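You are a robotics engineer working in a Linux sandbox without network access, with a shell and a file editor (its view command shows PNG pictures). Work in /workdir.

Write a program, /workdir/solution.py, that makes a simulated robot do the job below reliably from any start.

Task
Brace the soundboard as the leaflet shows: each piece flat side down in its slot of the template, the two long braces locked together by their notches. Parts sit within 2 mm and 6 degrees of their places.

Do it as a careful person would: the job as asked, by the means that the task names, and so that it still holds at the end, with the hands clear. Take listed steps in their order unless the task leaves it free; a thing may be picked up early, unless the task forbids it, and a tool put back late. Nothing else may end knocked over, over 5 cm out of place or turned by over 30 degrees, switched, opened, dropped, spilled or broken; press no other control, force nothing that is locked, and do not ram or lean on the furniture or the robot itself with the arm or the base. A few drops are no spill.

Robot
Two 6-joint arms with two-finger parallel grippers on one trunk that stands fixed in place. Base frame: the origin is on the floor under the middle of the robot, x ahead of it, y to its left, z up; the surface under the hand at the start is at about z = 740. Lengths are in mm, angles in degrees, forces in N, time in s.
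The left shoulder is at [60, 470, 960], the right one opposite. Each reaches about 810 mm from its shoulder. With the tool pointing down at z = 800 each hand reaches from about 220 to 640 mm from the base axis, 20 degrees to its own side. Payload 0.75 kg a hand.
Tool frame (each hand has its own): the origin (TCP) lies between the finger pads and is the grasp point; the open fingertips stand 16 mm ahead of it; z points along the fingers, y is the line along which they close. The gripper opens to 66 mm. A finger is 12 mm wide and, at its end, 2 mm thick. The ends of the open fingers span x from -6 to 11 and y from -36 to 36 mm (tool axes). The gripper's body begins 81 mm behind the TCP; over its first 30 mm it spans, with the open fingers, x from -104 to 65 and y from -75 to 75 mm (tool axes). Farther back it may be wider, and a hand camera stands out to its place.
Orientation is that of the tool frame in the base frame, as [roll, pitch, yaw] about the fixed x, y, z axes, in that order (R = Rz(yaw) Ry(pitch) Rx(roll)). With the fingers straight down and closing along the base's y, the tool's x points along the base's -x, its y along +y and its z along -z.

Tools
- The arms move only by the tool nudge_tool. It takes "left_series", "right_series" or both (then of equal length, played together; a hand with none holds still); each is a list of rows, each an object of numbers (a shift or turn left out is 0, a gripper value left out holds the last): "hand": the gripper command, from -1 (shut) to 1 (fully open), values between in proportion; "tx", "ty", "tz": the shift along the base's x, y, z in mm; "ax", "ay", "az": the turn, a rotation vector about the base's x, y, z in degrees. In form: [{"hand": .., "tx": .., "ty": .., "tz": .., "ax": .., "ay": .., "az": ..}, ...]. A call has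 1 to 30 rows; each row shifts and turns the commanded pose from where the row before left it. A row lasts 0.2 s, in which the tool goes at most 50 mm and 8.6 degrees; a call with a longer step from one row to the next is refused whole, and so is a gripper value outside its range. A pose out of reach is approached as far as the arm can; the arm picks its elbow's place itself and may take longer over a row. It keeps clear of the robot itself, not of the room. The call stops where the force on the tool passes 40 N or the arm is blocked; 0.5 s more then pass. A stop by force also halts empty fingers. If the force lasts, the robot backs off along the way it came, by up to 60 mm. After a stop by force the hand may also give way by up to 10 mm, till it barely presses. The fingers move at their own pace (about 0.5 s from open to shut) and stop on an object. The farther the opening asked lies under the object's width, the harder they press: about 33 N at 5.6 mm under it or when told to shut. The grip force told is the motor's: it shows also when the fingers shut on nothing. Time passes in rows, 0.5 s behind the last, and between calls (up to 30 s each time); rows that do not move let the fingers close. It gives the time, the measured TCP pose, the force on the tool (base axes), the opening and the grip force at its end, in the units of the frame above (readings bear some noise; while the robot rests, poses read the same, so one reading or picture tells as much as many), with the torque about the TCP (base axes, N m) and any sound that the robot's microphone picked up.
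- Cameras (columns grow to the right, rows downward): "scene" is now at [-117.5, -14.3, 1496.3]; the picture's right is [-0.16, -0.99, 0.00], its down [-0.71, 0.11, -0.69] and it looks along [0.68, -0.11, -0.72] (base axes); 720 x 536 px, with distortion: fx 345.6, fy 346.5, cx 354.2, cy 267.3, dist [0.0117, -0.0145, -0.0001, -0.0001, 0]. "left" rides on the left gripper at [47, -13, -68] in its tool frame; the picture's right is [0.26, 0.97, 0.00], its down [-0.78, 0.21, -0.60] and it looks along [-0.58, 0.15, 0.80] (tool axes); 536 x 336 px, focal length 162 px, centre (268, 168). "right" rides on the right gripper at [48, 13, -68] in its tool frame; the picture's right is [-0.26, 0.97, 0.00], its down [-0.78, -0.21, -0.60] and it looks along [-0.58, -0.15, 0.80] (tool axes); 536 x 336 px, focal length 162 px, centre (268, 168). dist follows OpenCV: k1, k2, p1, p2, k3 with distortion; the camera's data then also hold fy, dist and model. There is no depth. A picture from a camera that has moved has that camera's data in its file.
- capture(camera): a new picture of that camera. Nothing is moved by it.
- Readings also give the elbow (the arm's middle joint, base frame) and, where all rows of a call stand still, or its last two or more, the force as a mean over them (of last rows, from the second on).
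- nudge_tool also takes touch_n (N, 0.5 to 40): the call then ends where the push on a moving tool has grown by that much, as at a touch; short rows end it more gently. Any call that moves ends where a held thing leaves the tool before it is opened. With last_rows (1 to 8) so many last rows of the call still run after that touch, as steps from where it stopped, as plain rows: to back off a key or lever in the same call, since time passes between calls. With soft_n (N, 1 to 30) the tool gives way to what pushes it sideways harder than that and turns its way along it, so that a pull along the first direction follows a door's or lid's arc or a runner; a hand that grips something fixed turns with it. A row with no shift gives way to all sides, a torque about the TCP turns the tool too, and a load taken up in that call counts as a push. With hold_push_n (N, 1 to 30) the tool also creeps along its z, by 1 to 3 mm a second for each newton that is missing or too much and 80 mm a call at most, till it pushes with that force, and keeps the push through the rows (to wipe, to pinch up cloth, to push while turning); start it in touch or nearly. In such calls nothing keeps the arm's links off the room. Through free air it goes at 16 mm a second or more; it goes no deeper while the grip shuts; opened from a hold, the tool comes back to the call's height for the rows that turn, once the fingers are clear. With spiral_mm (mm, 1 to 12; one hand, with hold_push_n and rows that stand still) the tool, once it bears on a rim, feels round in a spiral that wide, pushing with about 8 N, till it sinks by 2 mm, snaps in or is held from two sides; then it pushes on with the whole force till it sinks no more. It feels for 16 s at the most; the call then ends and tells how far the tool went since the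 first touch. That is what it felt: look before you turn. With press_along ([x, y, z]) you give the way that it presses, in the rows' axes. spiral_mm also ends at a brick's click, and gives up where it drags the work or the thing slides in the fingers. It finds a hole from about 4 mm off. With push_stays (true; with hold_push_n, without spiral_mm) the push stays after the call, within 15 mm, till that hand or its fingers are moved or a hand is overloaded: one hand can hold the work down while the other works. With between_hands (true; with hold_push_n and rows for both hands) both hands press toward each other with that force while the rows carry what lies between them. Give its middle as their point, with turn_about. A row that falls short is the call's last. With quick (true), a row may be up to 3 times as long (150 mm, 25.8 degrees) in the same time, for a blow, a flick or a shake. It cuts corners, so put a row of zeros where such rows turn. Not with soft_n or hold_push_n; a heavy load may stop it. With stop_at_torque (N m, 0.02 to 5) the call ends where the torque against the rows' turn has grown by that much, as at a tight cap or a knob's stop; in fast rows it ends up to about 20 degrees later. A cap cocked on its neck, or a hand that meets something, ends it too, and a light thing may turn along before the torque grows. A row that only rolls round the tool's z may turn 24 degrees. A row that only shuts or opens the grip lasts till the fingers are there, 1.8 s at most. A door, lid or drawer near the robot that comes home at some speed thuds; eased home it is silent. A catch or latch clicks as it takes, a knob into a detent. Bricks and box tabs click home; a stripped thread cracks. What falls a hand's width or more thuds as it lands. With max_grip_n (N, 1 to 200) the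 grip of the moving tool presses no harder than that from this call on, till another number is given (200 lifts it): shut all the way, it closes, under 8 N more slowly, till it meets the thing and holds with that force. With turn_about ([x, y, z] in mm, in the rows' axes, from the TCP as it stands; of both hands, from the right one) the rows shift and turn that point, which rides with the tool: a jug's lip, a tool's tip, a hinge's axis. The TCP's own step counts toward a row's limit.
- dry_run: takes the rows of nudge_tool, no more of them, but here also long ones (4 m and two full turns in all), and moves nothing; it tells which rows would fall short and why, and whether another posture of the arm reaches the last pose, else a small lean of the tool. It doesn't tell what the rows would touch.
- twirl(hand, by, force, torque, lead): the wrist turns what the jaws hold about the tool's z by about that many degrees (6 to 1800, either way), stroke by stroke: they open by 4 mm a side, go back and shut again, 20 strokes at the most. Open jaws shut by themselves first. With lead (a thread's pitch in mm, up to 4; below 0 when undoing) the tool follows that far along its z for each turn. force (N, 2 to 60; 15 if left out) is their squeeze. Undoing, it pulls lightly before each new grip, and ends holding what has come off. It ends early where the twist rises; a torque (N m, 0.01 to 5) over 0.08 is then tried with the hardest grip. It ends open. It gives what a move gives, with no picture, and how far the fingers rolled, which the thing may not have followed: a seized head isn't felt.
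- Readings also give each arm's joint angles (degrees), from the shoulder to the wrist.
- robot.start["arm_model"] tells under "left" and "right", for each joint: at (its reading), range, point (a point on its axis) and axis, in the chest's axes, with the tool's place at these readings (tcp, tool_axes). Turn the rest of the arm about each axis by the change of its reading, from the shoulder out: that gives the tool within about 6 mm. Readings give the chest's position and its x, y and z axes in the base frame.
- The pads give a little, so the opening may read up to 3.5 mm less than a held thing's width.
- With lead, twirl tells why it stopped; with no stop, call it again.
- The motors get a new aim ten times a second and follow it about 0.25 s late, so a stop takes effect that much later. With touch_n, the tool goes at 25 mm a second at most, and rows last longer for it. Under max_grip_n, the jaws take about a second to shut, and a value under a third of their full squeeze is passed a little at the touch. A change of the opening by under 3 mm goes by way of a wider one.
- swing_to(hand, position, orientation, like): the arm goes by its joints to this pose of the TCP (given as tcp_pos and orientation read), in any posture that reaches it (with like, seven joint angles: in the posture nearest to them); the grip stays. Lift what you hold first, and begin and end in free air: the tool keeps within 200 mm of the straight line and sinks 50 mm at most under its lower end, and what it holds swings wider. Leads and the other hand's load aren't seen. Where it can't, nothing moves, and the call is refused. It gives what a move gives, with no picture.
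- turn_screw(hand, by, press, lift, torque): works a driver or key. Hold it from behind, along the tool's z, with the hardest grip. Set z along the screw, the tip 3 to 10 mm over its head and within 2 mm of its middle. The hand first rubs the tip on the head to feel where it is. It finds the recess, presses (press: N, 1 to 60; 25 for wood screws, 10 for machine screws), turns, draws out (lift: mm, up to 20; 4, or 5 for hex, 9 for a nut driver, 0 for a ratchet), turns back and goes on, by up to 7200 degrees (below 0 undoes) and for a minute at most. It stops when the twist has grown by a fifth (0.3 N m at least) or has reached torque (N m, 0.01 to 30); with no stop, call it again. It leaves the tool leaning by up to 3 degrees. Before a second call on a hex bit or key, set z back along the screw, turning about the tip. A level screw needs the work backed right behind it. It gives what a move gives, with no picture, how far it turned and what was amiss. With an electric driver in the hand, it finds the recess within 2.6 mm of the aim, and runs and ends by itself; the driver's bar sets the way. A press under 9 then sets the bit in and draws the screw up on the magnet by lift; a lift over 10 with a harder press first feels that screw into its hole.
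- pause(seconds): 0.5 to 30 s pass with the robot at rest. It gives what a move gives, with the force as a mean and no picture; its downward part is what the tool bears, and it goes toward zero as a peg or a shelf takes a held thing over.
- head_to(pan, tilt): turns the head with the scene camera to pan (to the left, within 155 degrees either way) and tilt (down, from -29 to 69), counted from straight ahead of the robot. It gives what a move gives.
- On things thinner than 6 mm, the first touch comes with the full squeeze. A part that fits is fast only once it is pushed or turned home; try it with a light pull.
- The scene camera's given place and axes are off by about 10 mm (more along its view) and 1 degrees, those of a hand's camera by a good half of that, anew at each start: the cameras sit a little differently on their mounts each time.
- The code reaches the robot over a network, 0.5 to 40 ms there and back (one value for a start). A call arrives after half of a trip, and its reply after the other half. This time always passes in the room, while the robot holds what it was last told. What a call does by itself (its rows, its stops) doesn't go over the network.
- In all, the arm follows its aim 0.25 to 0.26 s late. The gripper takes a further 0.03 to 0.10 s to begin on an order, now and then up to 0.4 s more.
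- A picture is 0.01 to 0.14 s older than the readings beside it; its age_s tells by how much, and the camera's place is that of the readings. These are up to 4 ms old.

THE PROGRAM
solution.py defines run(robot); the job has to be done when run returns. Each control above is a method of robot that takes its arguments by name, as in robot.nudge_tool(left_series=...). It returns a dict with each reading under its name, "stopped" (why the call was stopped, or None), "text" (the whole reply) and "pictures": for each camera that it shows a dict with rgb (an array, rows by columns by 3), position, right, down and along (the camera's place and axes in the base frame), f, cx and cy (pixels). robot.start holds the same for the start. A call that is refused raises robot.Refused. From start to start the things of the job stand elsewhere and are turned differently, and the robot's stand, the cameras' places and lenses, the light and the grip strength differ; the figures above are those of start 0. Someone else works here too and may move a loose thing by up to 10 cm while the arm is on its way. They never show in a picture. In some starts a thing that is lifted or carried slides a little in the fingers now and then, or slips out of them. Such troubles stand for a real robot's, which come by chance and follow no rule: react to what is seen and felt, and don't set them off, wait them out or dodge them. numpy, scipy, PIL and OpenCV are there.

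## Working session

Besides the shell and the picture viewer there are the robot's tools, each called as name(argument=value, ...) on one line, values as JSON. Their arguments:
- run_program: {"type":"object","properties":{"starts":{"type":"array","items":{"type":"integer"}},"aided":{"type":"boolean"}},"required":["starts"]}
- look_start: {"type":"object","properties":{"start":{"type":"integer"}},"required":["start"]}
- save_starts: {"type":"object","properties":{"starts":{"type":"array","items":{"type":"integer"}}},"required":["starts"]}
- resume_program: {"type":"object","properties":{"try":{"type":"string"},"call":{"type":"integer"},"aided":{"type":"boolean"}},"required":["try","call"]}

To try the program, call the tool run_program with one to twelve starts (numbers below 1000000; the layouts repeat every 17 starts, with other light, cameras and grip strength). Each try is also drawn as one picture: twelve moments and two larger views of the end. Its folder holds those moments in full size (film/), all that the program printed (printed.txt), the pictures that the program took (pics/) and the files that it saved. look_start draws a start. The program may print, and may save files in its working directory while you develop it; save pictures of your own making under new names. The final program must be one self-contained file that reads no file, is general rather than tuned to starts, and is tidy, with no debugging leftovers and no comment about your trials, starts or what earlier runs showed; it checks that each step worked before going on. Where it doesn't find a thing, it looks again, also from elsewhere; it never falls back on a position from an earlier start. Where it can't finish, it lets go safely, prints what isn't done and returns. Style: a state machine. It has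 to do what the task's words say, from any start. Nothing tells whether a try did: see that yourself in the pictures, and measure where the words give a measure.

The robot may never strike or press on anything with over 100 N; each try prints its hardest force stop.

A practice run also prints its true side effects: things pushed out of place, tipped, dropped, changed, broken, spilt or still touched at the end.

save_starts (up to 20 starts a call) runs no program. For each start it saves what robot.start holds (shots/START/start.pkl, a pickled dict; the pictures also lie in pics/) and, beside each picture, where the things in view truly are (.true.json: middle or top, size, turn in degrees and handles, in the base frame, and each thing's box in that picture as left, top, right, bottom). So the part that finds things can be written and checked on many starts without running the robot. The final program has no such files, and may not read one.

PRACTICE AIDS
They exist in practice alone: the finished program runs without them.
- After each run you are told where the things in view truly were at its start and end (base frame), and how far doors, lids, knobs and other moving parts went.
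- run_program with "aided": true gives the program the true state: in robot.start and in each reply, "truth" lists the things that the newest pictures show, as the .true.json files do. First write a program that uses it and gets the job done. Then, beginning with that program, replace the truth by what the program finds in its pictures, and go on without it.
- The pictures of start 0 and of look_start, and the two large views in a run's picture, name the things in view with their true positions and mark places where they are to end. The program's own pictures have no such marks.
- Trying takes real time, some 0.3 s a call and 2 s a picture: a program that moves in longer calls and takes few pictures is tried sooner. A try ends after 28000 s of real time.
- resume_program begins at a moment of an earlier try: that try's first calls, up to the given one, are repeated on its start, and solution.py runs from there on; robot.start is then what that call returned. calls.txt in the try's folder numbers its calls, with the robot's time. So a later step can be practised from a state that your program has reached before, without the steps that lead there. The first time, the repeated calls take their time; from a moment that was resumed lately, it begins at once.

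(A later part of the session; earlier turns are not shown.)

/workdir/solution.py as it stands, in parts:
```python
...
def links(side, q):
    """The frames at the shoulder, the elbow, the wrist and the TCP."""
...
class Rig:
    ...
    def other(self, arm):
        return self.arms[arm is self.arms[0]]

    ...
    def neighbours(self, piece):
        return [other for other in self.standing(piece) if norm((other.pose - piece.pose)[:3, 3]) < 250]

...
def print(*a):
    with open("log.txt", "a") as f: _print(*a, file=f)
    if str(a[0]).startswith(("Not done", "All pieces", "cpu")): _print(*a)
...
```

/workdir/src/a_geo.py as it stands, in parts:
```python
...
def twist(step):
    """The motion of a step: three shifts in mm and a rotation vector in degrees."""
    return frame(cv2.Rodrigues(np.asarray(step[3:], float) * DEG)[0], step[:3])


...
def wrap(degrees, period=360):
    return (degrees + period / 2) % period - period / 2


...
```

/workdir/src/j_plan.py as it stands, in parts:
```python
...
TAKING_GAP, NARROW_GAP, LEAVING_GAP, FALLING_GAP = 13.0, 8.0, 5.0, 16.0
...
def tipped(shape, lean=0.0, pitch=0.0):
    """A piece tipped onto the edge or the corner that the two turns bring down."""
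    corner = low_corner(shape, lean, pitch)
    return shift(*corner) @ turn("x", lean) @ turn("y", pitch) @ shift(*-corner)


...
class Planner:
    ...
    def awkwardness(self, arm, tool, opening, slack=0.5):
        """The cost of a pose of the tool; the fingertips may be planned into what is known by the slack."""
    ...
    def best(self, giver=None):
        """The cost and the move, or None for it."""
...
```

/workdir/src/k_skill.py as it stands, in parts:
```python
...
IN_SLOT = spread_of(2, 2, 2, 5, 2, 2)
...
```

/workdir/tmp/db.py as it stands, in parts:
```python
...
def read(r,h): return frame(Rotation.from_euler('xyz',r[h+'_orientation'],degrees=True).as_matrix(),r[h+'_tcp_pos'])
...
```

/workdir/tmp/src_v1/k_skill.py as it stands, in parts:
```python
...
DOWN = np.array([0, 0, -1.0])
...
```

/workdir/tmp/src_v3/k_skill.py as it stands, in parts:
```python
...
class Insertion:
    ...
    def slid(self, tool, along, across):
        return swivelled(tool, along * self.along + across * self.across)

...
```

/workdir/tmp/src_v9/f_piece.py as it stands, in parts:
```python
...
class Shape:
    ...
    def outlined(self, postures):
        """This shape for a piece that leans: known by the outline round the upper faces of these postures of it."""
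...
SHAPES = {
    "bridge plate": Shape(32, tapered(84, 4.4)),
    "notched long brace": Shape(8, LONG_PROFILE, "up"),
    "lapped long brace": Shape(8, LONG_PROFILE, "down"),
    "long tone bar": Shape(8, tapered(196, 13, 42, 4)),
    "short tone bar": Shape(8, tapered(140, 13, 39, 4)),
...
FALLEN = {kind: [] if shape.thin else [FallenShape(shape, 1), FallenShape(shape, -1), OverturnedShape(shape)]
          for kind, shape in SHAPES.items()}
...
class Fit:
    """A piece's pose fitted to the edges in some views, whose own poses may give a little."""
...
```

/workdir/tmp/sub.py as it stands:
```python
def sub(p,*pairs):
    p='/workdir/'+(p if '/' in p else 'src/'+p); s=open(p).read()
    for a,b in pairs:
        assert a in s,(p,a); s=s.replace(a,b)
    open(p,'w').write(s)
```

```bash
cd /workdir; cp -r src tmp/src_v10; cat src/*.py | grep -v debug > solution.py; python -c "import solution"; wc solution.py; awk 'length>130' solution.py | wc -l; cat > tmp/unused.py <<'E'
import ast,re,collections
s=open('/workdir/solution.py').read(); t=ast.parse(s)
words=collections.Counter()
for n in ast.walk(t):
    if isinstance(n,ast.Name) and isinstance(n.ctx,ast.Load): words[n.id]+=1
    if isinstance(n,ast.Attribute) and isinstance(n.ctx,ast.Load): words[n.attr]+=1
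defs=set()
for n in ast.walk(t):
    if isinstance(n,(ast.FunctionDef,ast.ClassDef)): defs.add(n.name)
    if isinstance(n,ast.Name) and isinstance(n.ctx,ast.Store): defs.add(n.id)
    if isinstance(n,ast.Attribute) and isinstance(n.ctx,ast.Store): defs.add(n.attr)
    if isinstance(n,ast.alias): defs.add((n.asname or n.name))
    if isinstance(n,ast.arg): defs.add(n.arg)
    if isinstance(n,ast.ExceptHandler) and n.name: defs.add(n.name)
print('unused',sorted(d for d in defs if not words[d]))
import builtins
print('undefined',sorted({n.id for n in ast.walk(t) if isinstance(n,ast.Name)}-defs-set(dir(builtins))))
for f in ast.walk(t):
    if isinstance(f,ast.FunctionDef):
        st={n.id for n in ast.walk(f) if isinstance(n,ast.Name) and isinstance(n.ctx,ast.Store)}|{a.arg for a in f.args.args}; ld={n.id for n in ast.walk(f) if isinstance(n,ast.Name) and isinstance(n.ctx,ast.Load)}
        if st-ld-{'_','self'}: print(f.name,st-ld-{'_','self'})
E
python tmp/unused.py; grep -nE "#|open\(" solution.py | grep -v "# ---" | cut -c1-150
```

```text
  2536  15052 124492 solution.py
4
unused ['_', 'located', 'wrap']
undefined []
arm_parts {'wrist'}
flank {'x'}
20:# Rigid motions, as 4 x 4 matrices in mm
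112:# The arms' kinematics
158:# Pictures, and fitting a pose to edges in them
299:# The template. Its frame lies on the floor of the slots where the long braces
300:# cross; x runs to the neck.
315:# name: kind of piece, x, y, turn, length, width; in the leaflet's order
507:# The shape of a hand and its arm, in convex parts
514:# Cuts through a finger: z, least x, greatest x, thickness
606:# The pieces. A piece's frame lies in the middle of its flat side; x runs along
607:# it (to the notch, where it has one) and z up. It is known by the outline of
608:# its upper face, which is the brightest thing about.
645:        # For the coarse search: two to four stretches of each side, and the two ends
891:# An arm. Its readings are off by a shift of its base, a turn of each joint and
892:# a slip of the camera's mount; these are learnt from views of the template.
897:# A joint gives to a torque (N m a degree), and its friction (degrees) grows with the weight on it
1037:    # Moving
1185:# The bench: what stands on it, and how high
1191:# The robot's own deck, which the arms stand on
1347:# The robot as a whole: looking, and finding a way through the air
1354:# Stations over the template, as seen from a shoulder: bearing, radius, height, heading, pitch, lean
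1394:    # Looking
1480:    # Moving
1540:# Choosing a hand and a grip. What one grip can't carry to its slot is set down
1541:# on the way, where either hand can take it again.
1550:# Where the arm can't reach with a small piece upright, it lets it go leaning, and the piece falls back by itself
1554:# The tool's pose in the piece's frame before the fingers shut, their opening, their lean against the piece, their force
1556:# Where a move ends, the piece's pose there, and the lean that it is let go with
1559:# A spot on a piece and the tool's pose with its shut fingertips there, both in the piece's frame; where the piece is to go
1845:# Finding out exactly how a piece lies
1992:# Handling a piece
2264:# The job, as a state machine: each state does one step and names the next
2342:    # The states
```

```bash
cd /workdir; grep -n "located" src/*.py | cut -c1-140; grep -n "def wrap" -B2 -A4 src/a_geo.py; awk 'length>130{print FILENAME":"FNR": "$0}' src/*.py | grep -v debug
```

```text
src/c_view.py:80:        self.name, self.spread, self.located = name, spread, False
src/d_template.py:195:        view.pose, view.spread, view.located = start @ twist(best[2]), best[3], True
src/g_arm.py:93:        """Take a view that the template has located into the model of the arm's errors."""
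93-
94-
95:def wrap(degrees, period=360):
96-    return (degrees + period / 2) % period - period / 2
97-
98-
99-def norm(vector):
src/f_piece.py:203:         ways = sorted(((shape.outlined(self.shape.postures), upright @ shape.as_upright) for shape in [SHAPES[self.kind], *FALLEN[self.kind]]),
src/j_plan.py:197:             (((90 - abs(lean)) / 20) ** 2 + self.awkwardness(grip.arm, goal @ tipped(self.shape, lean) @ grip.pose, grip.span + LEAVING_GAP),
src/k_skill.py:123:     return fit.share < 0.85 and any(Fit(shape, fit.views, fit.pose, fit.pose, IN_SLOT, rig.neighbours(piece)).worth > fit.worth + 0.1
src/k_skill.py:400:                   + [(arm.slid(flat, way), 4 * DOWN + (5 if self.steadied else 3) * way, 4) for way in ways] + [(flat, 6 * DOWN, 3)])
```

```bash
cd /workdir; ls src; wc -l src/*.py; python tmp/unused.py; awk 'length>130{print FILENAME": "FNR": "length}' src/*.py; cat tmp/build.sh
```

```text
a_geo.py
b_kin.py
c_view.py
d_template.py
e_solid.py
f_piece.py
g_arm.py
h_bench.py
i_rig.py
j_plan.py
k_skill.py
l_job.py
   110 src/a_geo.py
    46 src/b_kin.py
   141 src/c_view.py
   208 src/d_template.py
    99 src/e_solid.py
   285 src/f_piece.py
   295 src/g_arm.py
   162 src/h_bench.py
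   193 src/i_rig.py
   305 src/j_plan.py
   433 src/k_skill.py
   274 src/l_job.py
  2551 total
unused ['_', 'located', 'wrap']
undefined []
arm_parts {'wrist'}
flank {'x'}
src/f_piece.py: 203: 143
src/j_plan.py: 197: 141
src/k_skill.py: 123: 133
src/k_skill.py: 400: 133
cd /workdir; cat src/*.py tmp/dbg.py > solution.py; python -c "import solution"
```

```bash
cd /workdir; cat src/a_geo.py src/b_kin.py src/c_view.py
```

```text
import copy
from collections import Counter, namedtuple
from contextlib import suppress
from enum import Enum
from functools import cached_property, lru_cache
from itertools import product

import numpy as np
import cv2
from scipy import ndimage
from scipy.interpolate import CubicSpline
from scipy.linalg import block_diag
from scipy.spatial import ConvexHull, cKDTree
from scipy.spatial.transform import Rotation

DEG = np.pi / 180


# ----------------------------------------------------------------------------
# Rigid motions, as 4 x 4 matrices in mm
# ----------------------------------------------------------------------------

def frame(rotation=None, origin=(0, 0, 0)):
    pose = np.eye(4)
    if rotation is not None:
        pose[:3, :3] = rotation
    pose[:3, 3] = origin
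    return pose


def shift(x=0.0, y=0.0, z=0.0):
    return frame(None, (x, y, z))


def turn(axis, degrees):
    c, s = np.cos(degrees * DEG), np.sin(degrees * DEG)
    i, j = {"x": (1, 2), "y": (2, 0), "z": (0, 1)}[axis]
    pose = np.eye(4)
    pose[i, i], pose[i, j], pose[j, i], pose[j, j] = c, -s, s, c
    return pose


def flat_pose(x, y, z, yaw):
    return shift(x, y, z) @ turn("z", yaw)


def inverse(pose):
    return frame(pose[:3, :3].T, -pose[:3, :3].T @ pose[:3, 3])


def apply(pose, points):
    return np.asarray(points) @ pose[:3, :3].T + pose[:3, 3]


def twist(step):
    """The motion of a step: three shifts in mm and a rotation vector in degrees."""
    return frame(cv2.Rodrigues(np.asarray(step[3:], float) * DEG)[0], step[:3])


def twists(steps):
    poses = np.tile(np.eye(4), (len(steps), 1, 1))
    poses[:, :3, :3] = Rotation.from_rotvec(steps[:, 3:], degrees=True).as_matrix()
    poses[:, :3, 3] = steps[:, :3]
    return poses


def rotation_vector(matrix):
    return Rotation.from_matrix(matrix).as_rotvec(degrees=True)


def offset(start, end):
    """The step from start to end, in the axes of start."""
    motion = inverse(start) @ end
    return np.r_[motion[:3, 3], rotation_vector(motion[:3, :3])]


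def difference(start, end):
    """The step from start to end, in the base's axes."""
    return np.r_[end[:3, 3] - start[:3, 3], rotation_vector(end[:3, :3] @ start[:3, :3].T)]


def moved(pose, step):
    """The pose after a step in the base's axes."""
    return frame(twist(step)[:3, :3] @ pose[:3, :3], pose[:3, 3] + step[:3])


def raised(pose, height):
    return shift(z=height) @ pose


def yaw_of(pose):
    return np.arctan2(pose[1, 0], pose[0, 0]) / DEG


def wrap(degrees, period=360):
    return (degrees + period / 2) % period - period / 2


def norm(vector):
    return float(np.linalg.norm(vector))


def first(entries):
    return entries[0]


def unit(vectors):
    return vectors / np.maximum(np.linalg.norm(vectors, axis=-1, keepdims=True), 1e-9)


# ----------------------------------------------------------------------------
# The arms' kinematics
# ----------------------------------------------------------------------------

SIDE = {"left": -1, "right": 1}
UPPER_ARM, ELBOW_OFFSET, FOREARM, HAND = 300.0, 60.0, 300.0, 200.0
JOINT_MIN = np.array([-175, -104, 2, -175, -105, -175.0])
JOINT_MAX = np.array([175, 70, 178, 175, 126, 175.0])
POINTING_DOWN = turn("y", 180)


def shoulder(side):
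    return np.array([60.0, -470.0 * SIDE[side], 960.0])


def links(side, q):
    """The frames at the shoulder, the elbow, the wrist and the TCP."""
    sign = SIDE[side]
    upper = frame(None, shoulder(side)) @ turn("z", sign * q[0]) @ turn("y", q[1])
    elbow = upper @ shift(ELBOW_OFFSET, 0, UPPER_ARM) @ turn("y", q[2] - 90)
    wrist = elbow @ shift(FOREARM) @ turn("x", sign * q[3]) @ turn("y", q[4])
    return upper, elbow, wrist, wrist @ turn("x", sign * q[5]) @ shift(HAND) @ turn("y", 90)


def forward(side, q):
    return links(side, q)[3]


def joints_for(side, pose):
    """The joint angles that give this pose of the TCP, or None beyond the arm's length."""
    sign = SIDE[side]
    wrist = pose[:3, 3] - HAND * pose[:3, 2] - shoulder(side)
    upper, bend = np.hypot(UPPER_ARM, ELBOW_OFFSET), np.arctan2(ELBOW_OFFSET, UPPER_ARM)
    cosine = (wrist @ wrist - upper ** 2 - FOREARM ** 2) / (2 * upper * FOREARM)
    if abs(cosine) >= 1:
        return None
    fold = np.arccos(cosine)
    lean = (np.arctan2(np.hypot(wrist[0], wrist[1]), wrist[2])
            - np.arctan2(FOREARM * np.sin(fold), upper + FOREARM * cosine))
    q = np.array([np.arctan2(wrist[1], wrist[0]), lean - bend, fold + bend]) / DEG
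    rest = (turn("z", q[0]) @ turn("y", q[1] + q[2] - 90)).T[:3, :3] @ (pose @ turn("y", -90))[:3, :3]
    hand = np.array([np.arctan2(rest[1, 0], -rest[2, 0]), np.arccos(np.clip(rest[0, 0], -1, 1)),
                     np.arctan2(rest[0, 1], rest[0, 2])]) / DEG
    return np.r_[q, hand] * [sign, 1, 1, sign, 1, sign]


# ----------------------------------------------------------------------------
# Pictures, and fitting a pose to edges in them
# ----------------------------------------------------------------------------

def given_pose(picture):
    axes = np.array([picture["right"], picture["down"], picture["along"]], float).T
    return frame(Rotation.from_matrix(axes).as_matrix(), picture["position"])


def sample(image, pixels):
    """The image's values at any array of (column, row) places."""
    places = (pixels - 0.5).astype(np.float32).reshape(-1, 1, 2)
    parts = [cv2.remap(image, places[i:i + 30000], None, cv2.INTER_LINEAR, borderMode=cv2.BORDER_REPLICATE)
             for i in range(0, len(places), 30000)]
    shape = pixels.shape[:-1] + image.shape[2:]
    return np.concatenate(parts).reshape(shape) if parts else np.zeros(shape, np.float32)


def blurred(image, sigma):
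    return cv2.GaussianBlur(image.astype(np.float32), (0, 0), sigma)


def lattice(area, cell):
    return np.meshgrid(np.arange(area[0], area[1], cell), np.arange(area[2], area[3], cell), indexing="ij")


def ramp(values, low, high):
    return np.clip((values - low) / (high - low), 0, 1)


class Camera:
    """A lens at a pose. The robot hides some of its pixels, and pieces cover some more."""

    def __init__(self, picture, pose):
        self.pose = pose
        self.focal = np.array([picture["f"], picture.get("fy", picture["f"])])
        self.centre = np.array([picture["cx"], picture["cy"]])
        self.dist = np.array(picture.get("dist", np.zeros(5)), float)
        self.size = np.array(np.shape(picture["rgb"])[1::-1])
        self.hidden = self.covered = np.zeros(self.size[::-1], np.float32)

    @property
    def eye(self):
        return self.pose[:3, 3]

    def lens(self, local):
        flat = local[..., :2] / np.maximum(local[..., 2:], 1e-3)
        if self.dist.any():
            r2 = np.minimum((flat ** 2).sum(-1, keepdims=True), 2.5)
            flat = flat * (1 + r2 * (self.dist[0] + r2 * (self.dist[1] + r2 * self.dist[4])))
        return np.clip(flat * self.focal + self.centre, -5000, 5000)

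    def project(self, points, pose=None):
        return self.lens(apply(inverse(self.pose if pose is None else pose), points))

    def sees(self, pixels):
        return ((pixels > 3) & (pixels < self.size - 3)).all(-1) & (sample(self.hidden, pixels) < 0.3)

    def normals(self, points, tangents, across):
        """Pixels of edge points, the edges' normals there, and pixels per mm along across."""
        pixels = self.project(points)
        along = unit(self.project(points + 0.05 * tangents) - pixels)
        normals = np.stack([along[:, 1], -along[:, 0]], -1)
        scale = ((self.project(points + 0.05 * across) - pixels) * normals).sum(1) / 0.05
        return pixels, normals * np.where(scale < 0, -1, 1)[:, None], abs(scale)

    def slopes(self, points, normals, pose):
        """How far points move along their normals in the picture for a step of a pose that carries them."""
        pixels = self.project(points)
        pull = np.stack([((self.project(points + 0.01 * axis) - pixels) * normals).sum(1) / 0.01
                         for axis in np.eye(3)], -1)
        return np.c_[pull @ pose[:3, :3], DEG * np.cross(points - pose[:3, 3], pull) @ pose[:3, :3]]


class View(Camera):
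    """A picture, with how sure its camera's pose is."""

    def __init__(self, name, picture, pose, spread, gains=(1, 1, 1)):
        super().__init__(picture, pose)
        self.name, self.spread, self.located = name, spread, False
        self.raw = np.asarray(picture["rgb"], np.float32)[..., :3]
        self.balance(gains)

    def balance(self, gains):
        self.rgb = blurred(self.raw * np.array(gains, np.float32), 0.6)
        self.blurs = {}

    def layers(self, blur):
        """For each pixel: how pale it is, how much like fresh wood, and whether the robot leaves it free."""
        if blur not in self.blurs:
            red, green, blue = (blurred(self.rgb, blur) if blur else self.rgb).transpose(2, 0, 1) + 5
            woody = ramp(red / green, 0.85, 1.0) * ramp(red / green, 1.62, 1.42) * ramp(blue / red, 0.9, 0.78)
            seen = np.pad(1 - self.hidden[2:-2, 2:-2], 2)
            self.blurs[blur] = np.dstack([np.log(green + blue), woody, seen]).astype(np.float32)
        return self.blurs[blur]


def strongest_step(rise, places, reach):
    """The place and height of the best peak in each row of rise; near ones are preferred."""
    rows = np.arange(len(rise))
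    peak = np.zeros(rise.shape, bool)
    peak[:, 1:-1] = (rise[:, 1:-1] >= rise[:, :-2]) & (rise[:, 1:-1] > rise[:, 2:])
    best = np.argmax(rise * peak * (1 - 0.4 * (places / reach) ** 2), 1)
    height = (rise * peak)[rows, best]
    weight = np.maximum(rise - 0.6 * height[:, None], 0) * (abs(places - places[best][:, None]) < 1.1)
    return (weight * places).sum(1) / np.maximum(weight.sum(1), 1e-6), height


def jacobian(function, x, step=1e-3):
    value = function(x)
    return value, np.stack([(function(x + step * axis) - value) / step for axis in np.eye(len(x))], -1)


def robust_fit(misses, x, prior, noise, rounds=3):
    """Gauss-Newton on misses(x) with outliers damped; prior is the information of x about 0."""
    for _ in range(rounds):
        value, slope = jacobian(misses, x)
        weight = 1 / (1 + (value / noise) ** 2) ** 2 / noise ** 2
        information = (slope.T * weight) @ slope + prior
        x = x - np.linalg.solve(information, slope.T @ (weight * value) + prior @ x)
    return x, np.linalg.inv(information)


def anneal(score, spread, blurs, seed=0, count=400):
    """Search for the step with the best score(steps, blur), from wide to narrow."""
    random = np.random.default_rng(seed)
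    mean, scatter = np.zeros(len(spread)), spread
    information = np.linalg.inv(spread)
    for blur in blurs:
        steps = random.multivariate_normal(mean, scatter, count, method="eigh")
        steps[0] = mean
        merit = score(steps, blur) - 0.002 * np.einsum("ni,ij,nj->n", steps, information, steps)
        best = steps[np.argsort(-merit)[:count // 12]]
        mean, scatter = best.mean(0), 0.9 * np.cov(best.T) + 0.3 * scatter
    return mean


def spread_of(*sigmas):
    return np.diag(np.array(sigmas, float) ** 2)
```

```bash
cd /workdir; cat src/d_template.py src/e_solid.py; grep -n located tmp/dbg.py
```

```text
# ----------------------------------------------------------------------------
# The template. Its frame lies on the floor of the slots where the long braces
# cross; x runs to the neck.
# ----------------------------------------------------------------------------

BENCH_Z = 740.0
BOARD_Z = 752.0
FLOOR_Z = 755.0
SLOT_DEPTH, SLOT_PLAY = 2.8, 0.5
BOARD_BOX = (-258.0, 208.0, -165.0, 165.0)
NOTCH_AT = 26.0
SOUND_HOLE = (70.0, 43.85)
OUTLINE = (202.0, 203.2, 201.4, 191.7, 172.3, 147.2, 119.7, 98.2, 95.0,
           108.1, 134.6, 164.7, 188.3, 204.0, 213.6, 216.4, 214.8, 213.4)
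OUTLINE_ANGLES = (0, 13.21, 22.97, 31.17, 38.35, 45.28, 53.32, 66.88, 83.93,
                  99.46, 111.34, 120.0, 127.98, 136.2, 144.96, 155.11, 168.48, 180)

# name: kind of piece, x, y, turn, length, width; in the leaflet's order
SLOTS = {
    "bridge plate": ("bridge plate", -75.1, 0.0, 90, 85.1, 33.1),
    "notched long brace": ("notched long brace", -18.45, -18.45, 45, 293.5, 8.9),
    "lapped long brace": ("lapped long brace", -18.45, 18.45, -45, 293.5, 8.9),
    "long tone bar": ("long tone bar", -134.0, -13.0, 74, 197.5, 8.9),
    "short tone bar": ("short tone bar", -177.7, 17.0, 74, 141.6, 8.9),
    "far lower finger brace": ("finger brace", -11.0, 59.0, 45, 45.3, 7.9),
    "near lower finger brace": ("finger brace", -11.0, -59.0, -45, 45.3, 7.9),
    "far upper finger brace": ("finger brace", 93.0, 53.0, 0, 45.3, 7.9),
    "near upper finger brace": ("finger brace", 93.0, -53.0, 0, 45.3, 7.9),
    "flat neck brace": ("flat neck brace", 157.0, 0.0, 90, 121.1, 19.0),
    "thick cross bar": ("thick cross bar", 128.0, 0.0, 90, 171.3, 11.9),
}
ORANGE = np.array([160.0, 95.0, 55.0])


def slot_pose(name):
    return flat_pose(*SLOTS[name][1:3], 0, SLOTS[name][3])


def outline(count):
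    """Points round the template's edge, and the outward normals there."""
    curve = CubicSpline(np.array(OUTLINE_ANGLES) * DEG, OUTLINE, bc_type="clamped")
    angle = np.linspace(-np.pi, np.pi, count, endpoint=False)
    radius, slope = curve(abs(angle))[:, None], (curve(abs(angle), 1) * np.sign(angle))[:, None]
    out = np.c_[np.cos(angle), np.sin(angle), 0 * angle]
    round_ = np.c_[-np.sin(angle), np.cos(angle), 0 * angle]
    return radius * out - [20, 0, 0], unit(radius * out - slope * round_)


def template_edges():
    """Points where dark meets orange, the normals into the orange, its width, and the slots' names."""
    parts = [(*outline(360), 6.0, "")]
    angle = np.linspace(0, 2 * np.pi, 80, endpoint=False)
    ring = np.c_[np.cos(angle), np.sin(angle), 0 * angle]
    parts.append((ring * SOUND_HOLE[1] + [SOUND_HOLE[0], 0, 0], -ring, 4.0, ""))
    for name, (_, _, _, _, length, width) in SLOTS.items():
        pose = slot_pose(name)
        along = np.linspace(2.5 - length / 2, length / 2 - 2.5, int(length / 4))
        if "long brace" in name:
            along = along[abs(along - NOTCH_AT) > 8]
        across = np.linspace(2.5 - width / 2, width / 2 - 2.5, max(3, int(width / 3)))
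        for sign in (1, -1):
            for x, y, axis, room in ((along, sign * width / 2, 1, width), (sign * length / 2, across, 0, length)):
                points = apply(pose, np.stack(np.broadcast_arrays(x, y, 0.0), -1))
                parts.append((points, np.tile(-sign * pose[:3, axis], (len(points), 1)), room, name))
    return (np.vstack([p[0] for p in parts]), np.vstack([p[1] for p in parts]),
            np.concatenate([[p[2]] * len(p[0]) for p in parts]),
            np.concatenate([[p[3]] * len(p[0]) for p in parts]))


def orangeness(rgb):
    red, green = rgb[..., 0], rgb[..., 1]
    return ramp((red - green) / (red + 25), 0.19, 0.30) * ramp(red, 50, 85)


class Template:
    """The template's place on the bench; it also tells where a camera truly is."""

    def __init__(self, pose):
        self.pose = pose
        points, normals, self.room, self.names = template_edges()
        self.points, self.normals = apply(pose, points), normals @ pose[:3, :3].T
        self.filled = []

    @classmethod
    def search(cls, view):
        """Find the template in a picture of the whole bench; None where it doesn't show."""
        cell, area, half = 4.0, (0, 1100, -800, 800), 68
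        xs, ys = lattice(area, cell)
        pixels = view.project(np.dstack([xs, ys, 0 * xs + FLOOR_Z]))
        seen = sample(view.rgb, pixels) * view.sees(pixels)[..., None]
        seen = blurred(np.dstack([seen[..., 0] - seen[..., 1], 0.4 * seen[..., 0]]), 0.8)
        best = (0.0, None)
        for yaw in range(0, 360, 4):
            sketch = cls.sketch(yaw, cell, half)
            match = cv2.matchTemplate(seen, sketch, cv2.TM_CCOEFF_NORMED)
            _, value, _, (column, row) = cv2.minMaxLoc(match)
            if value > best[0]:
                best = value, flat_pose(area[0] + (row + half) * cell, area[2] + (column + half) * cell,
                                        FLOOR_Z, yaw)
        if best[0] < 0.25:
            return None
        template, given = cls(best[1]), view.pose
        view.spread = spread_of(10, 10, 10, 1.5, 1.5, 1.5)
        if not template.locate(view):
            return None
        pose = given @ inverse(view.pose) @ template.pose
        template = cls(flat_pose(pose[0, 3], pose[1, 3], FLOOR_Z, yaw_of(pose)))
        view.pose = template.pose @ inverse(pose) @ given
        return template

    @staticmethod
    def sketch(yaw, cell, half):
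        image = np.full((2 * half + 1, 2 * half + 1, 2), (-25, 22), np.float32)

        def fill(points, colour):
            corners = apply(turn("z", yaw), points)[:, 1::-1] / cell + half
            cv2.fillPoly(image, [np.int32(corners * 16)], colour, shift=4)

        x0, x1, y0, y1 = BOARD_BOX
        fill(np.array([[x0, y0, 0], [x1, y0, 0], [x1, y1, 0], [x0, y1, 0]]), (30, 60))
        points, normals = outline(60)
        fill(points + 5 * normals, (55, 60))
        fill(points - 2 * normals, (12, 26))
        angle = np.linspace(0, 2 * np.pi, 20)
        fill(np.c_[np.cos(angle), np.sin(angle), 0 * angle] * SOUND_HOLE[1] + [SOUND_HOLE[0], 0, 0], (30, 60))
        for name, (*_, length, width) in SLOTS.items():
            box = np.array([[-1, -1, 0], [1, -1, 0], [1, 1, 0], [-1, 1, 0]]) * [length / 2, width / 2 - 2, 0]
            fill(apply(slot_pose(name), box), (55, 60))
        return blurred(image, 0.8)

    def slot(self, name):
        return self.pose @ slot_pose(name)

    def open_edges(self):
        return ~np.isin(self.names, self.filled)

    def match(self, view, reach):
        """The edge points that are found, where, the normals, and how many ought to show."""
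        towards = ((view.eye - self.points) * self.normals).sum(1)
        points = self.points + np.outer(towards < 0, [0, 0, SLOT_DEPTH])
        pixels, normals, scale = view.normals(points, np.cross(self.normals, [0, 0, 1]), self.normals)
        showing = (self.room - SLOT_DEPTH * abs(towards) / max(view.eye[2] - FLOOR_Z, 1)) * scale
        keep = self.open_edges() & (showing > (1.5 if view.name == "scene" else 3)) & view.sees(pixels)
        keep &= sample(view.covered, pixels) < 0.3
        points, pixels, normals = points[keep], pixels[keep], normals[keep]
        places = np.arange(-reach - 1.5, reach + 1.51, 0.25)
        rgb = sample(view.rgb, pixels[:, None] + places[:, None] * normals[:, None])
        rise = rgb[:, 8:-4, 0] - rgb[:, 4:-8, 0]
        if view.name != "scene":
            rise = rise * (orangeness(rgb[:, 12:]) > 0.1)
        place, height = strongest_step(rise, places[6:-6], reach)
        found = height > 7
        return points[found], (pixels + place[:, None] * normals)[found], normals[found], len(points)

    def coarse_step(self, view, start, spread, seed):
        keep = np.flatnonzero(self.open_edges())[::3]
        bright = apply(inverse(start), self.points[keep] + 3 * self.normals[keep])
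        dark = apply(inverse(start), self.points[keep] - 7 * self.normals[keep])
        orange = orangeness(view.rgb) * (1 - view.hidden)
        count = max(view.sees(view.lens(bright)).sum(), 20)

        def score(steps, blur):
            poses, image = twists(steps), np.pad(blurred(orange, blur)[1:-1, 1:-1], 1)
            sums = [sample(image, view.lens((points - poses[:, None, :3, 3]) @ poses[:, :3, :3])).sum(1)
                    for points in (bright, dark)]
            return (sums[0] - sums[1]) / count

        blurs = np.array([5, 5, 4, 4, 3, 3, 2, 2, 1.5, 1.5, 1]) * (0.4 if view.name == "scene" else 1)
        return anneal(score, spread, blurs, seed)

    def locate(self, view, attempts=3):
        """Correct the view's pose by the template's edges; False where too little of them shows."""
        start, spread = view.pose, view.spread
        prior, best = np.linalg.inv(spread), None
        if self.match(view, 2)[3] < 30:
            return False
        for attempt in range(attempts + 1):
            step = self.coarse_step(view, start, spread, attempt) if attempt else np.zeros(6)
            for reach in (6, 4, 2.5, 2, 1.5):
                view.pose = start @ twist(step)
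                points, pixels, normals, showing = self.match(view, reach)

                def misses(x):
                    return ((view.project(points, start @ twist(x)) - pixels) * normals).sum(1)

                step, scatter = robust_fit(misses, step, prior, reach / 3)
            hits = int((abs(misses(step)) < 0.5).sum())
            if step @ prior @ step < 60 and (best is None or hits > best[0]):
                best = hits, hits / max(showing, 1), step, scatter
            if best and best[1] > 0.75 and best[0] > 60:
                break
        if not best or best[0] < 30 or best[1] < 0.45:
            view.pose = start
            return False
        view.pose, view.spread, view.located = start @ twist(best[2]), best[3], True
        return True

    def gains(self, view):
        """The gains that give the slots' floor its known colour in this view."""
        keep = self.open_edges() & (self.room > 7)
        pixels = view.project(self.points[keep] + 4 * self.normals[keep])
        colours = sample(view.raw, pixels[view.sees(pixels)])
        if len(colours) < 40:
            return None
        red = colours[:, 0] / np.maximum(colours[:, 1], 1)
        return ORANGE / np.median(colours[red >= np.median(red)], 0)


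# ----------------------------------------------------------------------------
# The shape of a hand and its arm, in convex parts
# ----------------------------------------------------------------------------

MOUNT = {"left": twist([47.7, -12.6, -68, -31.13, -23.97, 72.44]),
         "right": twist([47.5, 12.6, -67, -25.67, -33.37, 100.8])}
FINGERTIP = np.array([3.0, 0.0, 17.1])
PAD_GAP, TIP_HALF_WIDTH = 0.33, 4.9
# Cuts through a finger: z, least x, greatest x, thickness
FINGER_END = ((17.1, -1.95, 7.9, 1.9), (2.1, -4.4, 11.2, 7.6))
FINGER = (FINGER_END[0], (-34, -12, 17.5, 27), (-45, -18, 27, 29), (-81, -22, 24, 24))


def box(low, high):
    return np.array([[x, y, z] for x in (low[0], high[0]) for y in (low[1], high[1]) for z in (low[2], high[2])], float)


def finger_part(cuts, opening, sign):
    return np.array([[x, sign * (opening / 2 + PAD_GAP + y), z]
                     for z, x0, x1, thickness in cuts for x in (x0, x1) for y in (0, thickness)])


def finger_parts(opening):
    return [finger_part(cuts, opening, sign) for cuts in zip(FINGER, FINGER[1:]) for sign in (1, -1)]


def body_parts(side):
    """The fingers' rail, the bracket across it, the wrist and the camera."""
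    return [box((-34, -77, -115), (34, 77, -81)), box((-106, -27, -150), (34, 27, -81)),
            box((-45, -45, -230), (45, 45, -135)), apply(MOUNT[side], box((-21, -21, -25), (21, 21, 0)))]


def arm_parts(side, q):
    _, elbow, wrist, _ = links(side, q)
    return [apply(elbow, box((-45, -40, -45), (FOREARM + 20, 40, 45))),
            apply(elbow @ turn("y", 90 - q[2]), box((-ELBOW_OFFSET - 40, -55, -UPPER_ARM), (0, 55, 20)))]


def filled(corners, counts):
    """A lattice of points through a part with eight corners."""
    points = corners.reshape(2, 2, 2, 3)
    for axis, count in enumerate(counts):
        points = np.linspace(points.take(0, axis), points.take(1, axis), count, axis=axis)
    return points.reshape(-1, 3)


@lru_cache(maxsize=200)
def finger_points(opening):
    return np.vstack([filled(finger_part(FINGER_END, opening, sign), (6, 5, 2)) for sign in (1, -1)]
                     + [filled(part, (6, 4, 3)) for part in finger_parts(opening)[:4]])


@lru_cache(maxsize=2)
def body_points(side):
    return np.vstack([filled(*part) for part in zip(body_parts(side), ((6, 13, 2), (12, 5, 2), (4, 4, 3), (3, 7, 2)))])


def hand_points(side, opening):
    return np.vstack([finger_points(opening), body_points(side)])


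def shadow(view, parts):
    """The pixels that these parts, given in the base frame, may cover."""
    mask = np.zeros(view.hidden.shape, np.uint8)
    for corners in parts:
        local = apply(inverse(view.pose), filled(corners, (6, 6, 6)))
        local = local[local[:, 2] > 3]
        if len(local) > 2:
            cv2.fillConvexPoly(mask, cv2.convexHull(np.int32(view.lens(local) * 8 - 4)), 1, shift=3)
    return cv2.dilate(mask, np.ones((5, 5))).astype(np.float32)


def fingertip_edges(view, opening, reach):
    """Points of the fingertips' outline, where a view posed in the tool's frame shows them, and the normals."""
    found = []
    for sign in (1, -1):
        corners = finger_part(FINGER_END, opening, sign)
        pixels = view.project(corners)
        hull = ConvexHull(pixels).vertices
        for a, b in zip(hull, np.roll(hull, -1)):
            length = norm(pixels[b] - pixels[a])
            if min(a, b) > 3 or a ^ b not in (1, 2, 4) or length < 5:
                continue
            points = corners[a] + np.linspace(0.2, 0.8, int(length / 2))[:, None] * (corners[b] - corners[a])
            normal = (pixels[b] - pixels[a])[::-1] * [1, -1] / length
            places = np.arange(-reach - 1, reach + 1.01, 0.25)
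            green = sample(view.rgb[..., 1], view.project(points)[:, None] + places[:, None] * normal)
            place, height = strongest_step(green[:, 4:] - green[:, :-4], places[2:-2], reach)
            found += [(p, view.project(p) + d * normal, normal) for p, d in zip(points[height > 8], place[height > 8])]
    return [np.array(column) for column in zip(*found)] if len(found) > 15 else None


def behind_box(low, high, eye, points):
    """Whether a box lies between the eye and each point, all in the box's frame."""
    rays = points - eye
    cuts = (np.array([low, high])[:, None] - eye) / np.where(abs(rays) < 1e-9, 1e-9, rays)
    return np.maximum(cuts.min(0).max(1), 0) < np.minimum(cuts.max(0).min(1), 1)


44:                    views=[dict(name=v.name, raw=v.u8, pose=v.pose, spread=v.spread, hidden=v.hid, located=v.located, f=v.focal[0], c=v.centre) for v in views]))
47:    print("  fit%03d" % NPIC[0], label(piece), offset(expected, fit.pose), "sd", np.sqrt(np.diag(fit.spread)), "hits", [len(h) for h in fit.hits], fit.shown, "share %.2f strain %.0f" % (fit.share, fit.strain), [int(v.located) for v in views])
```

```bash
cd /workdir; sed -n 198,208p src/f_piece.py; echo ...; sed -n 192,200p src/j_plan.py; echo ...; sed -n 119,126p src/k_skill.py; echo ...; sed -n 396,403p src/k_skill.py; grep -n "wrap" src/*.py tmp/dbg.py
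```

```text
        """The shapes and poses that the piece may be handled as, the best first. One that leans has two, and is
        rather handled as upright if it leans toward the arm's foot."""
        upright = self.pose @ inverse(self.shape.as_upright)
        toward = upright[:2, 2] @ (foot - upright[:3, 3])[:2] > 0
        favour = -0.2 if not toward else 0.1 if self.shape.small else 0.58
        ways = sorted(((shape.outlined(self.shape.postures), upright @ shape.as_upright) for shape in [SHAPES[self.kind], *FALLEN[self.kind]]),
                      key=lambda way: favour * way[0].fallen - way[1][2, 2])
        return ways[:1] + [(shape, pose) for shape, pose in ways[1:2] if pose[2, 2] > 0.3]


def candidates(shape, views, places, stances, count):
...

    def tipping_over(self, grip):
        """The least cost of tipping a fallen piece onto its next face, its pose before that, and the lean."""
        goals = [place @ inverse(self.shape.standing_at) for place in self.resting_places]
        return min([(np.inf, None, 0)] + [
            (((90 - abs(lean)) / 20) ** 2 + self.awkwardness(grip.arm, goal @ tipped(self.shape, lean) @ grip.pose, grip.span + LEAVING_GAP),
             goal, lean) for goal in goals for lean in self.shape.tipping_leans], key=first)

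    def holding_out(self, grip):
...


def overturned(rig, piece, fit):
    """Whether the views of a poor fit are better explained by the piece lying flat side up."""
    return fit.share < 0.85 and any(Fit(shape, fit.views, fit.pose, fit.pose, IN_SLOT, rig.neighbours(piece)).worth > fit.worth + 0.1
                                    for shape in FALLEN[piece.kind][2:])


...
            raise Trouble("the notches don't meet")
        flat = self.tool(0, 0)
        ways = (-0.6 * self.across, self.along, 0.6 * self.across, -self.along)
        arm.press([(flat, 5 * DOWN + 1.5 * self.across, 8)]
                  + [(arm.slid(flat, way), 4 * DOWN + (5 if self.steadied else 3) * way, 4) for way in ways] + [(flat, 6 * DOWN, 3)])
        debug("flat", rig, arm, self.goal)

    def is_in(self):
src/a_geo.py:95:def wrap(degrees, period=360):
```

```bash
cd /workdir/tmp; cat > ed11.py <<'EOF'
from sub import sub
sub('a_geo.py', ('''def wrap(degrees, period=360):
    return (degrees + period / 2) % period - period / 2


''', ''))
sub('c_view.py', ('self.name, self.spread, self.located = name, spread, False', 'self.name, self.spread = name, spread'))
sub('d_template.py', ('view.pose, view.spread, view.located = start @ twist(best[2]), best[3], True', 'view.pose, view.spread = start @ twist(best[2]), best[3]'))
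sub('e_solid.py', ('    _, elbow, wrist, _ = links(side, q)\n', '    elbow = links(side, q)[1]\n'))
sub('f_piece.py', ('''        ways = sorted(((shape.outlined(self.shape.postures), upright @ shape.as_upright) for shape in [SHAPES[self.kind], *FALLEN[self.kind]]),
''', '''        ways = sorted(((shape.outlined(self.shape.postures), upright @ shape.as_upright)
                       for shape in [SHAPES[self.kind], *FALLEN[self.kind]]),
'''))
sub('j_plan.py', ('''        return min([(np.inf, None, 0)] + [
            (((90 - abs(lean)) / 20) ** 2 + self.awkwardness(grip.arm, goal @ tipped(self.shape, lean) @ grip.pose, grip.span + LEAVING_GAP),
             goal, lean) for goal in goals for lean in self.shape.tipping_leans], key=first)
''', '''        ways = [(np.inf, None, 0)]
        for goal, lean in product(goals, self.shape.tipping_leans):
            cost = self.awkwardness(grip.arm, goal @ tipped(self.shape, lean) @ grip.pose, grip.span + LEAVING_GAP)
            ways.append((((90 - abs(lean)) / 20) ** 2 + cost, goal, lean))
        return min(ways, key=first)
'''))
sub('k_skill.py', ('''    return fit.share < 0.85 and any(Fit(shape, fit.views, fit.pose, fit.pose, IN_SLOT, rig.neighbours(piece)).worth > fit.worth + 0.1
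                                    for shape in FALLEN[piece.kind][2:])
''', '''    others = (Fit(shape, fit.views, fit.pose, fit.pose, IN_SLOT, rig.neighbours(piece)) for shape in FALLEN[piece.kind][2:])
    return fit.share < 0.85 and any(other.worth > fit.worth + 0.1 for other in others)
'''), ('''                  + [(arm.slid(flat, way), 4 * DOWN + (5 if self.steadied else 3) * way, 4) for way in ways] + [(flat, 6 * DOWN, 3)])
''', '''                  + [(arm.slid(flat, way), 4 * DOWN + (5 if self.steadied else 3) * way, 4) for way in ways]
                  + [(flat, 6 * DOWN, 3)])
'''))
EOF
python ed11.py; sed -i 's/ located=v.located,//; s/, \[int(v.located) for v in views\]//' dbg.py; cd ..; python tmp/unused.py; cat src/*.py | grep -v debug > solution.py; python -c "import solution"; wc solution.py; grep -n -i -E "debug|print|open\(|start [0-9]|run [0-9]|trial" solution.py; cat src/l_job.py
```

```text
unused ['_', 'located', 'wrap']
undefined []
arm_parts {'wrist'}
flank {'x'}
  2536  15039 124450 solution.py
2287:                print(f"Setback: {trouble}")
2292:        print("Not done: " + ", ".join(self.open_slots()) if self.open_slots() else "All pieces are in their slots.")
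2338:        print(f"Setback: the {piece.kind} has left its slot")
2461:            print(f"Setback: the {piece.kind} isn't seated")
# ----------------------------------------------------------------------------
# The job, as a state machine: each state does one step and names the next
# ----------------------------------------------------------------------------

MOST_EFFORT = 24
MOST_ATTEMPTS = 4
MOST_PRESSES = 2
MOST_MENDS = 4
GLANCES = ((0, 50), (-25, 45), (25, 45), (0, 35))


class Job:
    def __init__(self, robot):
        self.rig = Rig(robot)
        self.piece = self.move = self.touch = self.goal = None
        self.effort = self.attempts = self.presses = self.mends = 0
        self.shunned, self.lost = [], []

    def run(self):
        state = self.prepare
        while state:
            try:
                state = state()
            except (Trouble, ValueError) as trouble:
                print(f"Setback: {trouble}")
                self.effort += 1
                if isinstance(trouble, Lost) and self.piece in self.rig.standing():
                    self.forget(self.piece)
                state = self.recover if self.effort < MOST_EFFORT + 6 else self.give_up
        print("Not done: " + ", ".join(self.open_slots()) if self.open_slots() else "All pieces are in their slots.")

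    def open_slots(self):
        return [name for name in SLOTS if all(piece.slot != name for piece in self.rig.pieces)]

    def forget(self, piece):
        self.rig.pieces.remove(piece)
        self.lost.append(piece)

    def note(self, piece):
        self.rig.pieces.append(piece)
        piece.handled = piece.tumbled = any(lost.handled and lost.kind == piece.kind for lost in self.lost)

    def unexplained(self):
        places = self.rig.ground.places()
        for piece in self.rig.pieces:
            places = beside(piece, places)
        return places

    def missing(self):
        kinds = Counter(kind for kind, *_ in SLOTS.values()) - Counter(piece.kind for piece in self.rig.pieces)
        return list(kinds.elements())

    def take_stock(self):
        for piece in survey(self.rig.scene, self.missing(), self.unexplained()):
            if all(norm((piece.pose - lost.pose)[:2, 3]) > 12 for lost in self.lost):
                self.note(piece)

    def pinned(self):
        """Whether the piece is the notched brace, with the lapped one lying across it."""
        lapped = self.rig.long_brace("down")
        return (self.piece.shape.notch == "up" and lapped is not None
                and norm(apply(self.piece.pose - lapped.pose, (NOTCH_AT, 0, 0))) < 20)

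    def better_taken(self):
        """Whether a piece that is nearly in its slot is rather put in anew than pressed; a small one topples easily."""
        topples = self.piece.shape.small and abs(roll_of(self.piece.pose)) < 10
        return self.move and (self.presses >= MOST_PRESSES or topples and abs(self.move.approach.lean) < STEEP_LEAN)

    def stays(self, piece, views):
        """Whether a piece still lies well in its slot; if not, it is the next to be seen to."""
        slot, piece.slot = piece.slot, None
        others, self.piece = self.piece, piece
        if seated(self.rig, piece, piece.pose, views, 5.5):
            piece.slot, self.piece = slot, others
            return True
        print(f"Setback: the {piece.kind} has left its slot")
        self.mends, self.presses = self.mends + 1, 0
        return False

    # The states

    def prepare(self):
        rig = self.rig
        if not rig.look_over_bench():
            pan, tilt = GLANCES[self.effort % len(GLANCES)]
            rig.call("head_to", pan=pan, tilt=tilt)
            raise Trouble("the template doesn't show")
        self.take_stock()
        for arm in rig.arms:
            rig.calibrate(arm)
        return self.survey

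    def survey(self):
        self.piece = None
        self.rig.look_over_bench()
        self.take_stock()
        return self.choose if self.open_slots() else self.review

    def choose(self):
        """Of the pieces for the next slot, one that has been moved already, or else the handiest."""
        rig, slot = self.rig, self.open_slots()[0]
        pieces = [piece for piece in rig.pieces if piece.kind == SLOTS[slot][0] and not piece.slot]
        if not pieces or (SLOTS[slot][0] in self.missing() and any(piece.handled for piece in self.lost)):
            return self.search
        pieces = [piece for piece in pieces if piece.handled] or pieces
        self.piece = min(pieces, key=lambda piece: Planner(rig, piece, slot).best()[0]) if pieces[1:] else pieces[0]
        return self.examine

    def search(self):
        kind, found = SLOTS[self.open_slots()[0]][0], list(heaps(self.unexplained()))
        if self.lost:
            found.sort(key=lambda places: np.linalg.norm(places - self.lost[-1].pose[:3, 3], axis=1).min())
        for places in found:
            x, y = np.linalg.eigh(np.cov(places[:, :2].T))[1][:, 1]
            piece = Piece(kind, flat_pose(*places.mean(0), np.arctan2(y, x) / DEG))
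            if hunt(self.rig, piece, places):
                self.note(piece)
                self.piece, self.lost = piece, [lost for lost in self.lost if not lost.handled]
                return self.identify
        self.effort += 6
        raise Trouble(f"the {kind} isn't to be found")

    def examine(self):
        rig, piece = self.rig, self.piece
        as_thought = not (piece.shape.thin or piece.tumbled) and examine(rig, piece)
        if not as_thought and not hunt(rig, piece, rig.ground.about(piece.pose[:3, 3], 28)):
            raise Lost(piece)
        return self.identify

    def identify(self):
        if self.piece.shape.notch and not any(piece.told_apart for piece in self.rig.pieces):
            tell_apart(self.rig, self.piece)
        return self.plan if self.piece.kind == SLOTS[self.open_slots()[0]][0] else self.choose

    def plan(self):
        self.effort += 1
        if self.effort > MOST_EFFORT or self.mends > MOST_MENDS:
            return self.finish
        rig, piece = self.rig, self.piece
        for piece.shape, piece.pose in piece.aspects(shoulder(rig.nearest(piece.pose[:3, 3]).side)):
            planner = Planner(rig, piece, self.open_slots()[0], self.shunned)
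            self.touch, self.move = planner.touching(), planner.best()[1]
            if self.touch or self.move:
                break
        if self.touch:
            self.goal = self.touch.goal
            if in_place(piece.shape, piece.pose, self.goal, 3.5):
                return self.check
            if not self.better_taken():
                return self.press
        if self.pinned():
            self.piece = rig.long_brace("down")
            self.piece.slot, self.move = None, Planner(rig, self.piece, self.piece.kind).aside()
        return self.take if self.move else self.draw

    def press(self):
        self.presses += 1
        bear_on(self.rig, self.piece, self.touch, 0.4 if self.presses == 1 else 0.65)
        return self.check

    def draw(self):
        """Shift a piece that no hand can take where it lies."""
        piece, touch = self.piece, Planner(self.rig, self.piece, self.open_slots()[0]).drawing()
        if not touch:
            self.forget(piece)
            raise Trouble(f"no hand can bring the {piece.kind} to its slot")
        bear_on(self.rig, piece, touch)
        piece.handled, piece.tumbled, self.presses = True, True, 0
        return self.examine

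    def take(self):
        self.shunned.append(self.move.grip)
        take(self.rig, self.piece, self.move)
        self.shunned.pop()
        self.piece.handled, self.attempts, self.presses = True, 0, 0
        return self.carry

    def carry(self):
        self.goal = self.move.goal
        return {End.SLOT: self.insert, End.STOP: self.set_down, End.OTHER_HAND: self.hand_over}[self.move.end]

    def hand_over(self):
        self.move = hand_over(self.rig, self.move, self.open_slots()[0])
        return self.carry

    def set_down(self):
        set_down(self.rig, self.move)
        return self.survey

    def insert(self):
        self.attempts += 1
        Insertion(self.rig, self.move, self.attempts - 1).run()
        return self.check

    def check(self):
        rig, piece = self.rig, self.piece
        views = [rig.look(arm) for arm in rig.arms]
        if not seated(rig, piece, self.goal, views, 5.5 if self.presses else 3.5):
            print(f"Setback: the {piece.kind} isn't seated")
            if piece.shape.thin and self.move and not self.presses:
                self.shunned.append(self.move.grip)
            if piece.shape.notch == "down":
                self.stays(rig.long_brace("up"), piece.views)
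            return self.plan
        piece.slot, troubled = self.open_slots()[0], self.effort > 4
        self.effort, self.presses, self.shunned, self.lost = 0, 0, [], []
        return self.review if troubled else self.survey

    def review(self):
        """Make sure that nothing has been knocked out of its slot."""
        rig = self.rig
        views = [view for arm in rig.arms for view in rig.tour(arm, OVERVIEWS)]
        if not all(self.stays(piece, views) for slot in SLOTS for piece in rig.pieces if piece.slot == slot):
            return self.plan
        return self.survey if self.open_slots() else self.finish

    def recover(self):
        """Lift the hands off the work, and go on from what they hold."""
        rig = self.rig
        for arm in sorted(rig.arms, key=lambda arm: not arm.load):
            if arm.load and not arm.grips():
                arm.load.pose = arm.pose @ arm.hold
                self.forget(arm.load)
                arm.load = None
            if not arm.load and arm.reading("grasp_force") > 5:
                arm.set_fingers(arm.opening + 7)
            if arm.pose[2, 3] < FLOOR_Z + 45:
                arm.rise(22)
            if not arm.load:
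                arm.set_fingers(FULLY_OPEN)
        if any(arm.load for arm in rig.arms):
            again = self.move.end is End.SLOT and self.attempts < MOST_ATTEMPTS and self.effort < MOST_EFFORT
            return self.insert if again else self.put_aside
        if self.effort > MOST_EFFORT:
            return self.finish
        return self.survey if all(arm.fingertips for arm in rig.arms) else self.prepare

    def put_aside(self):
        """Set down a piece that doesn't go in from this grip; at worst, right where it is."""
        rig, arm = self.rig, self.move.grip.arm
        self.shunned.append(self.move.grip)
        move = self.move.end is not End.STOP and Planner(rig, self.piece, self.open_slots()[0], self.shunned).aside(self.move)
        if not move:
            pose, relief = arm.pose @ arm.hold, rig.relief()
            pose = flat_pose(*pose[:3, 3], yaw_of(pose))
            height = relief.over(relief.known, apply(pose, self.piece.shape.bulk)).min()
            move = self.move._replace(end=End.STOP, goal=raised(pose, -height))
        self.move = move
        return self.set_down

    def finish(self):
        self.effort = max(self.effort, MOST_EFFORT + 1)
        for arm in self.rig.arms:
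            self.rig.park(arm)
        return None

    def give_up(self):
        """Lower what is still held onto whatever is under it, let go, and get the hands as clear as they can."""
        rig = self.rig
        for arm in rig.arms:
            with suppress(Trouble):
                if arm.load:
                    relief = rig.relief()
                    arm.glide(raised(arm.pose, -relief.over(relief.known, apply(arm.pose, arm.points())).min()), pace=3)
            with suppress(Trouble):
                if arm.load:
                    let_go(arm, arm.pose @ arm.hold)
                withdraw(arm)
                rig.park(arm)
        return None


def run(robot):
    Job(robot).run()
```

```bash
cd /workdir; python tmp/unused.py; cp -r src tmp/src_v11; cp solution.py tmp/solution_v11_clean.py
```

```text
unused ['_']
undefined []
flank {'x'}
```

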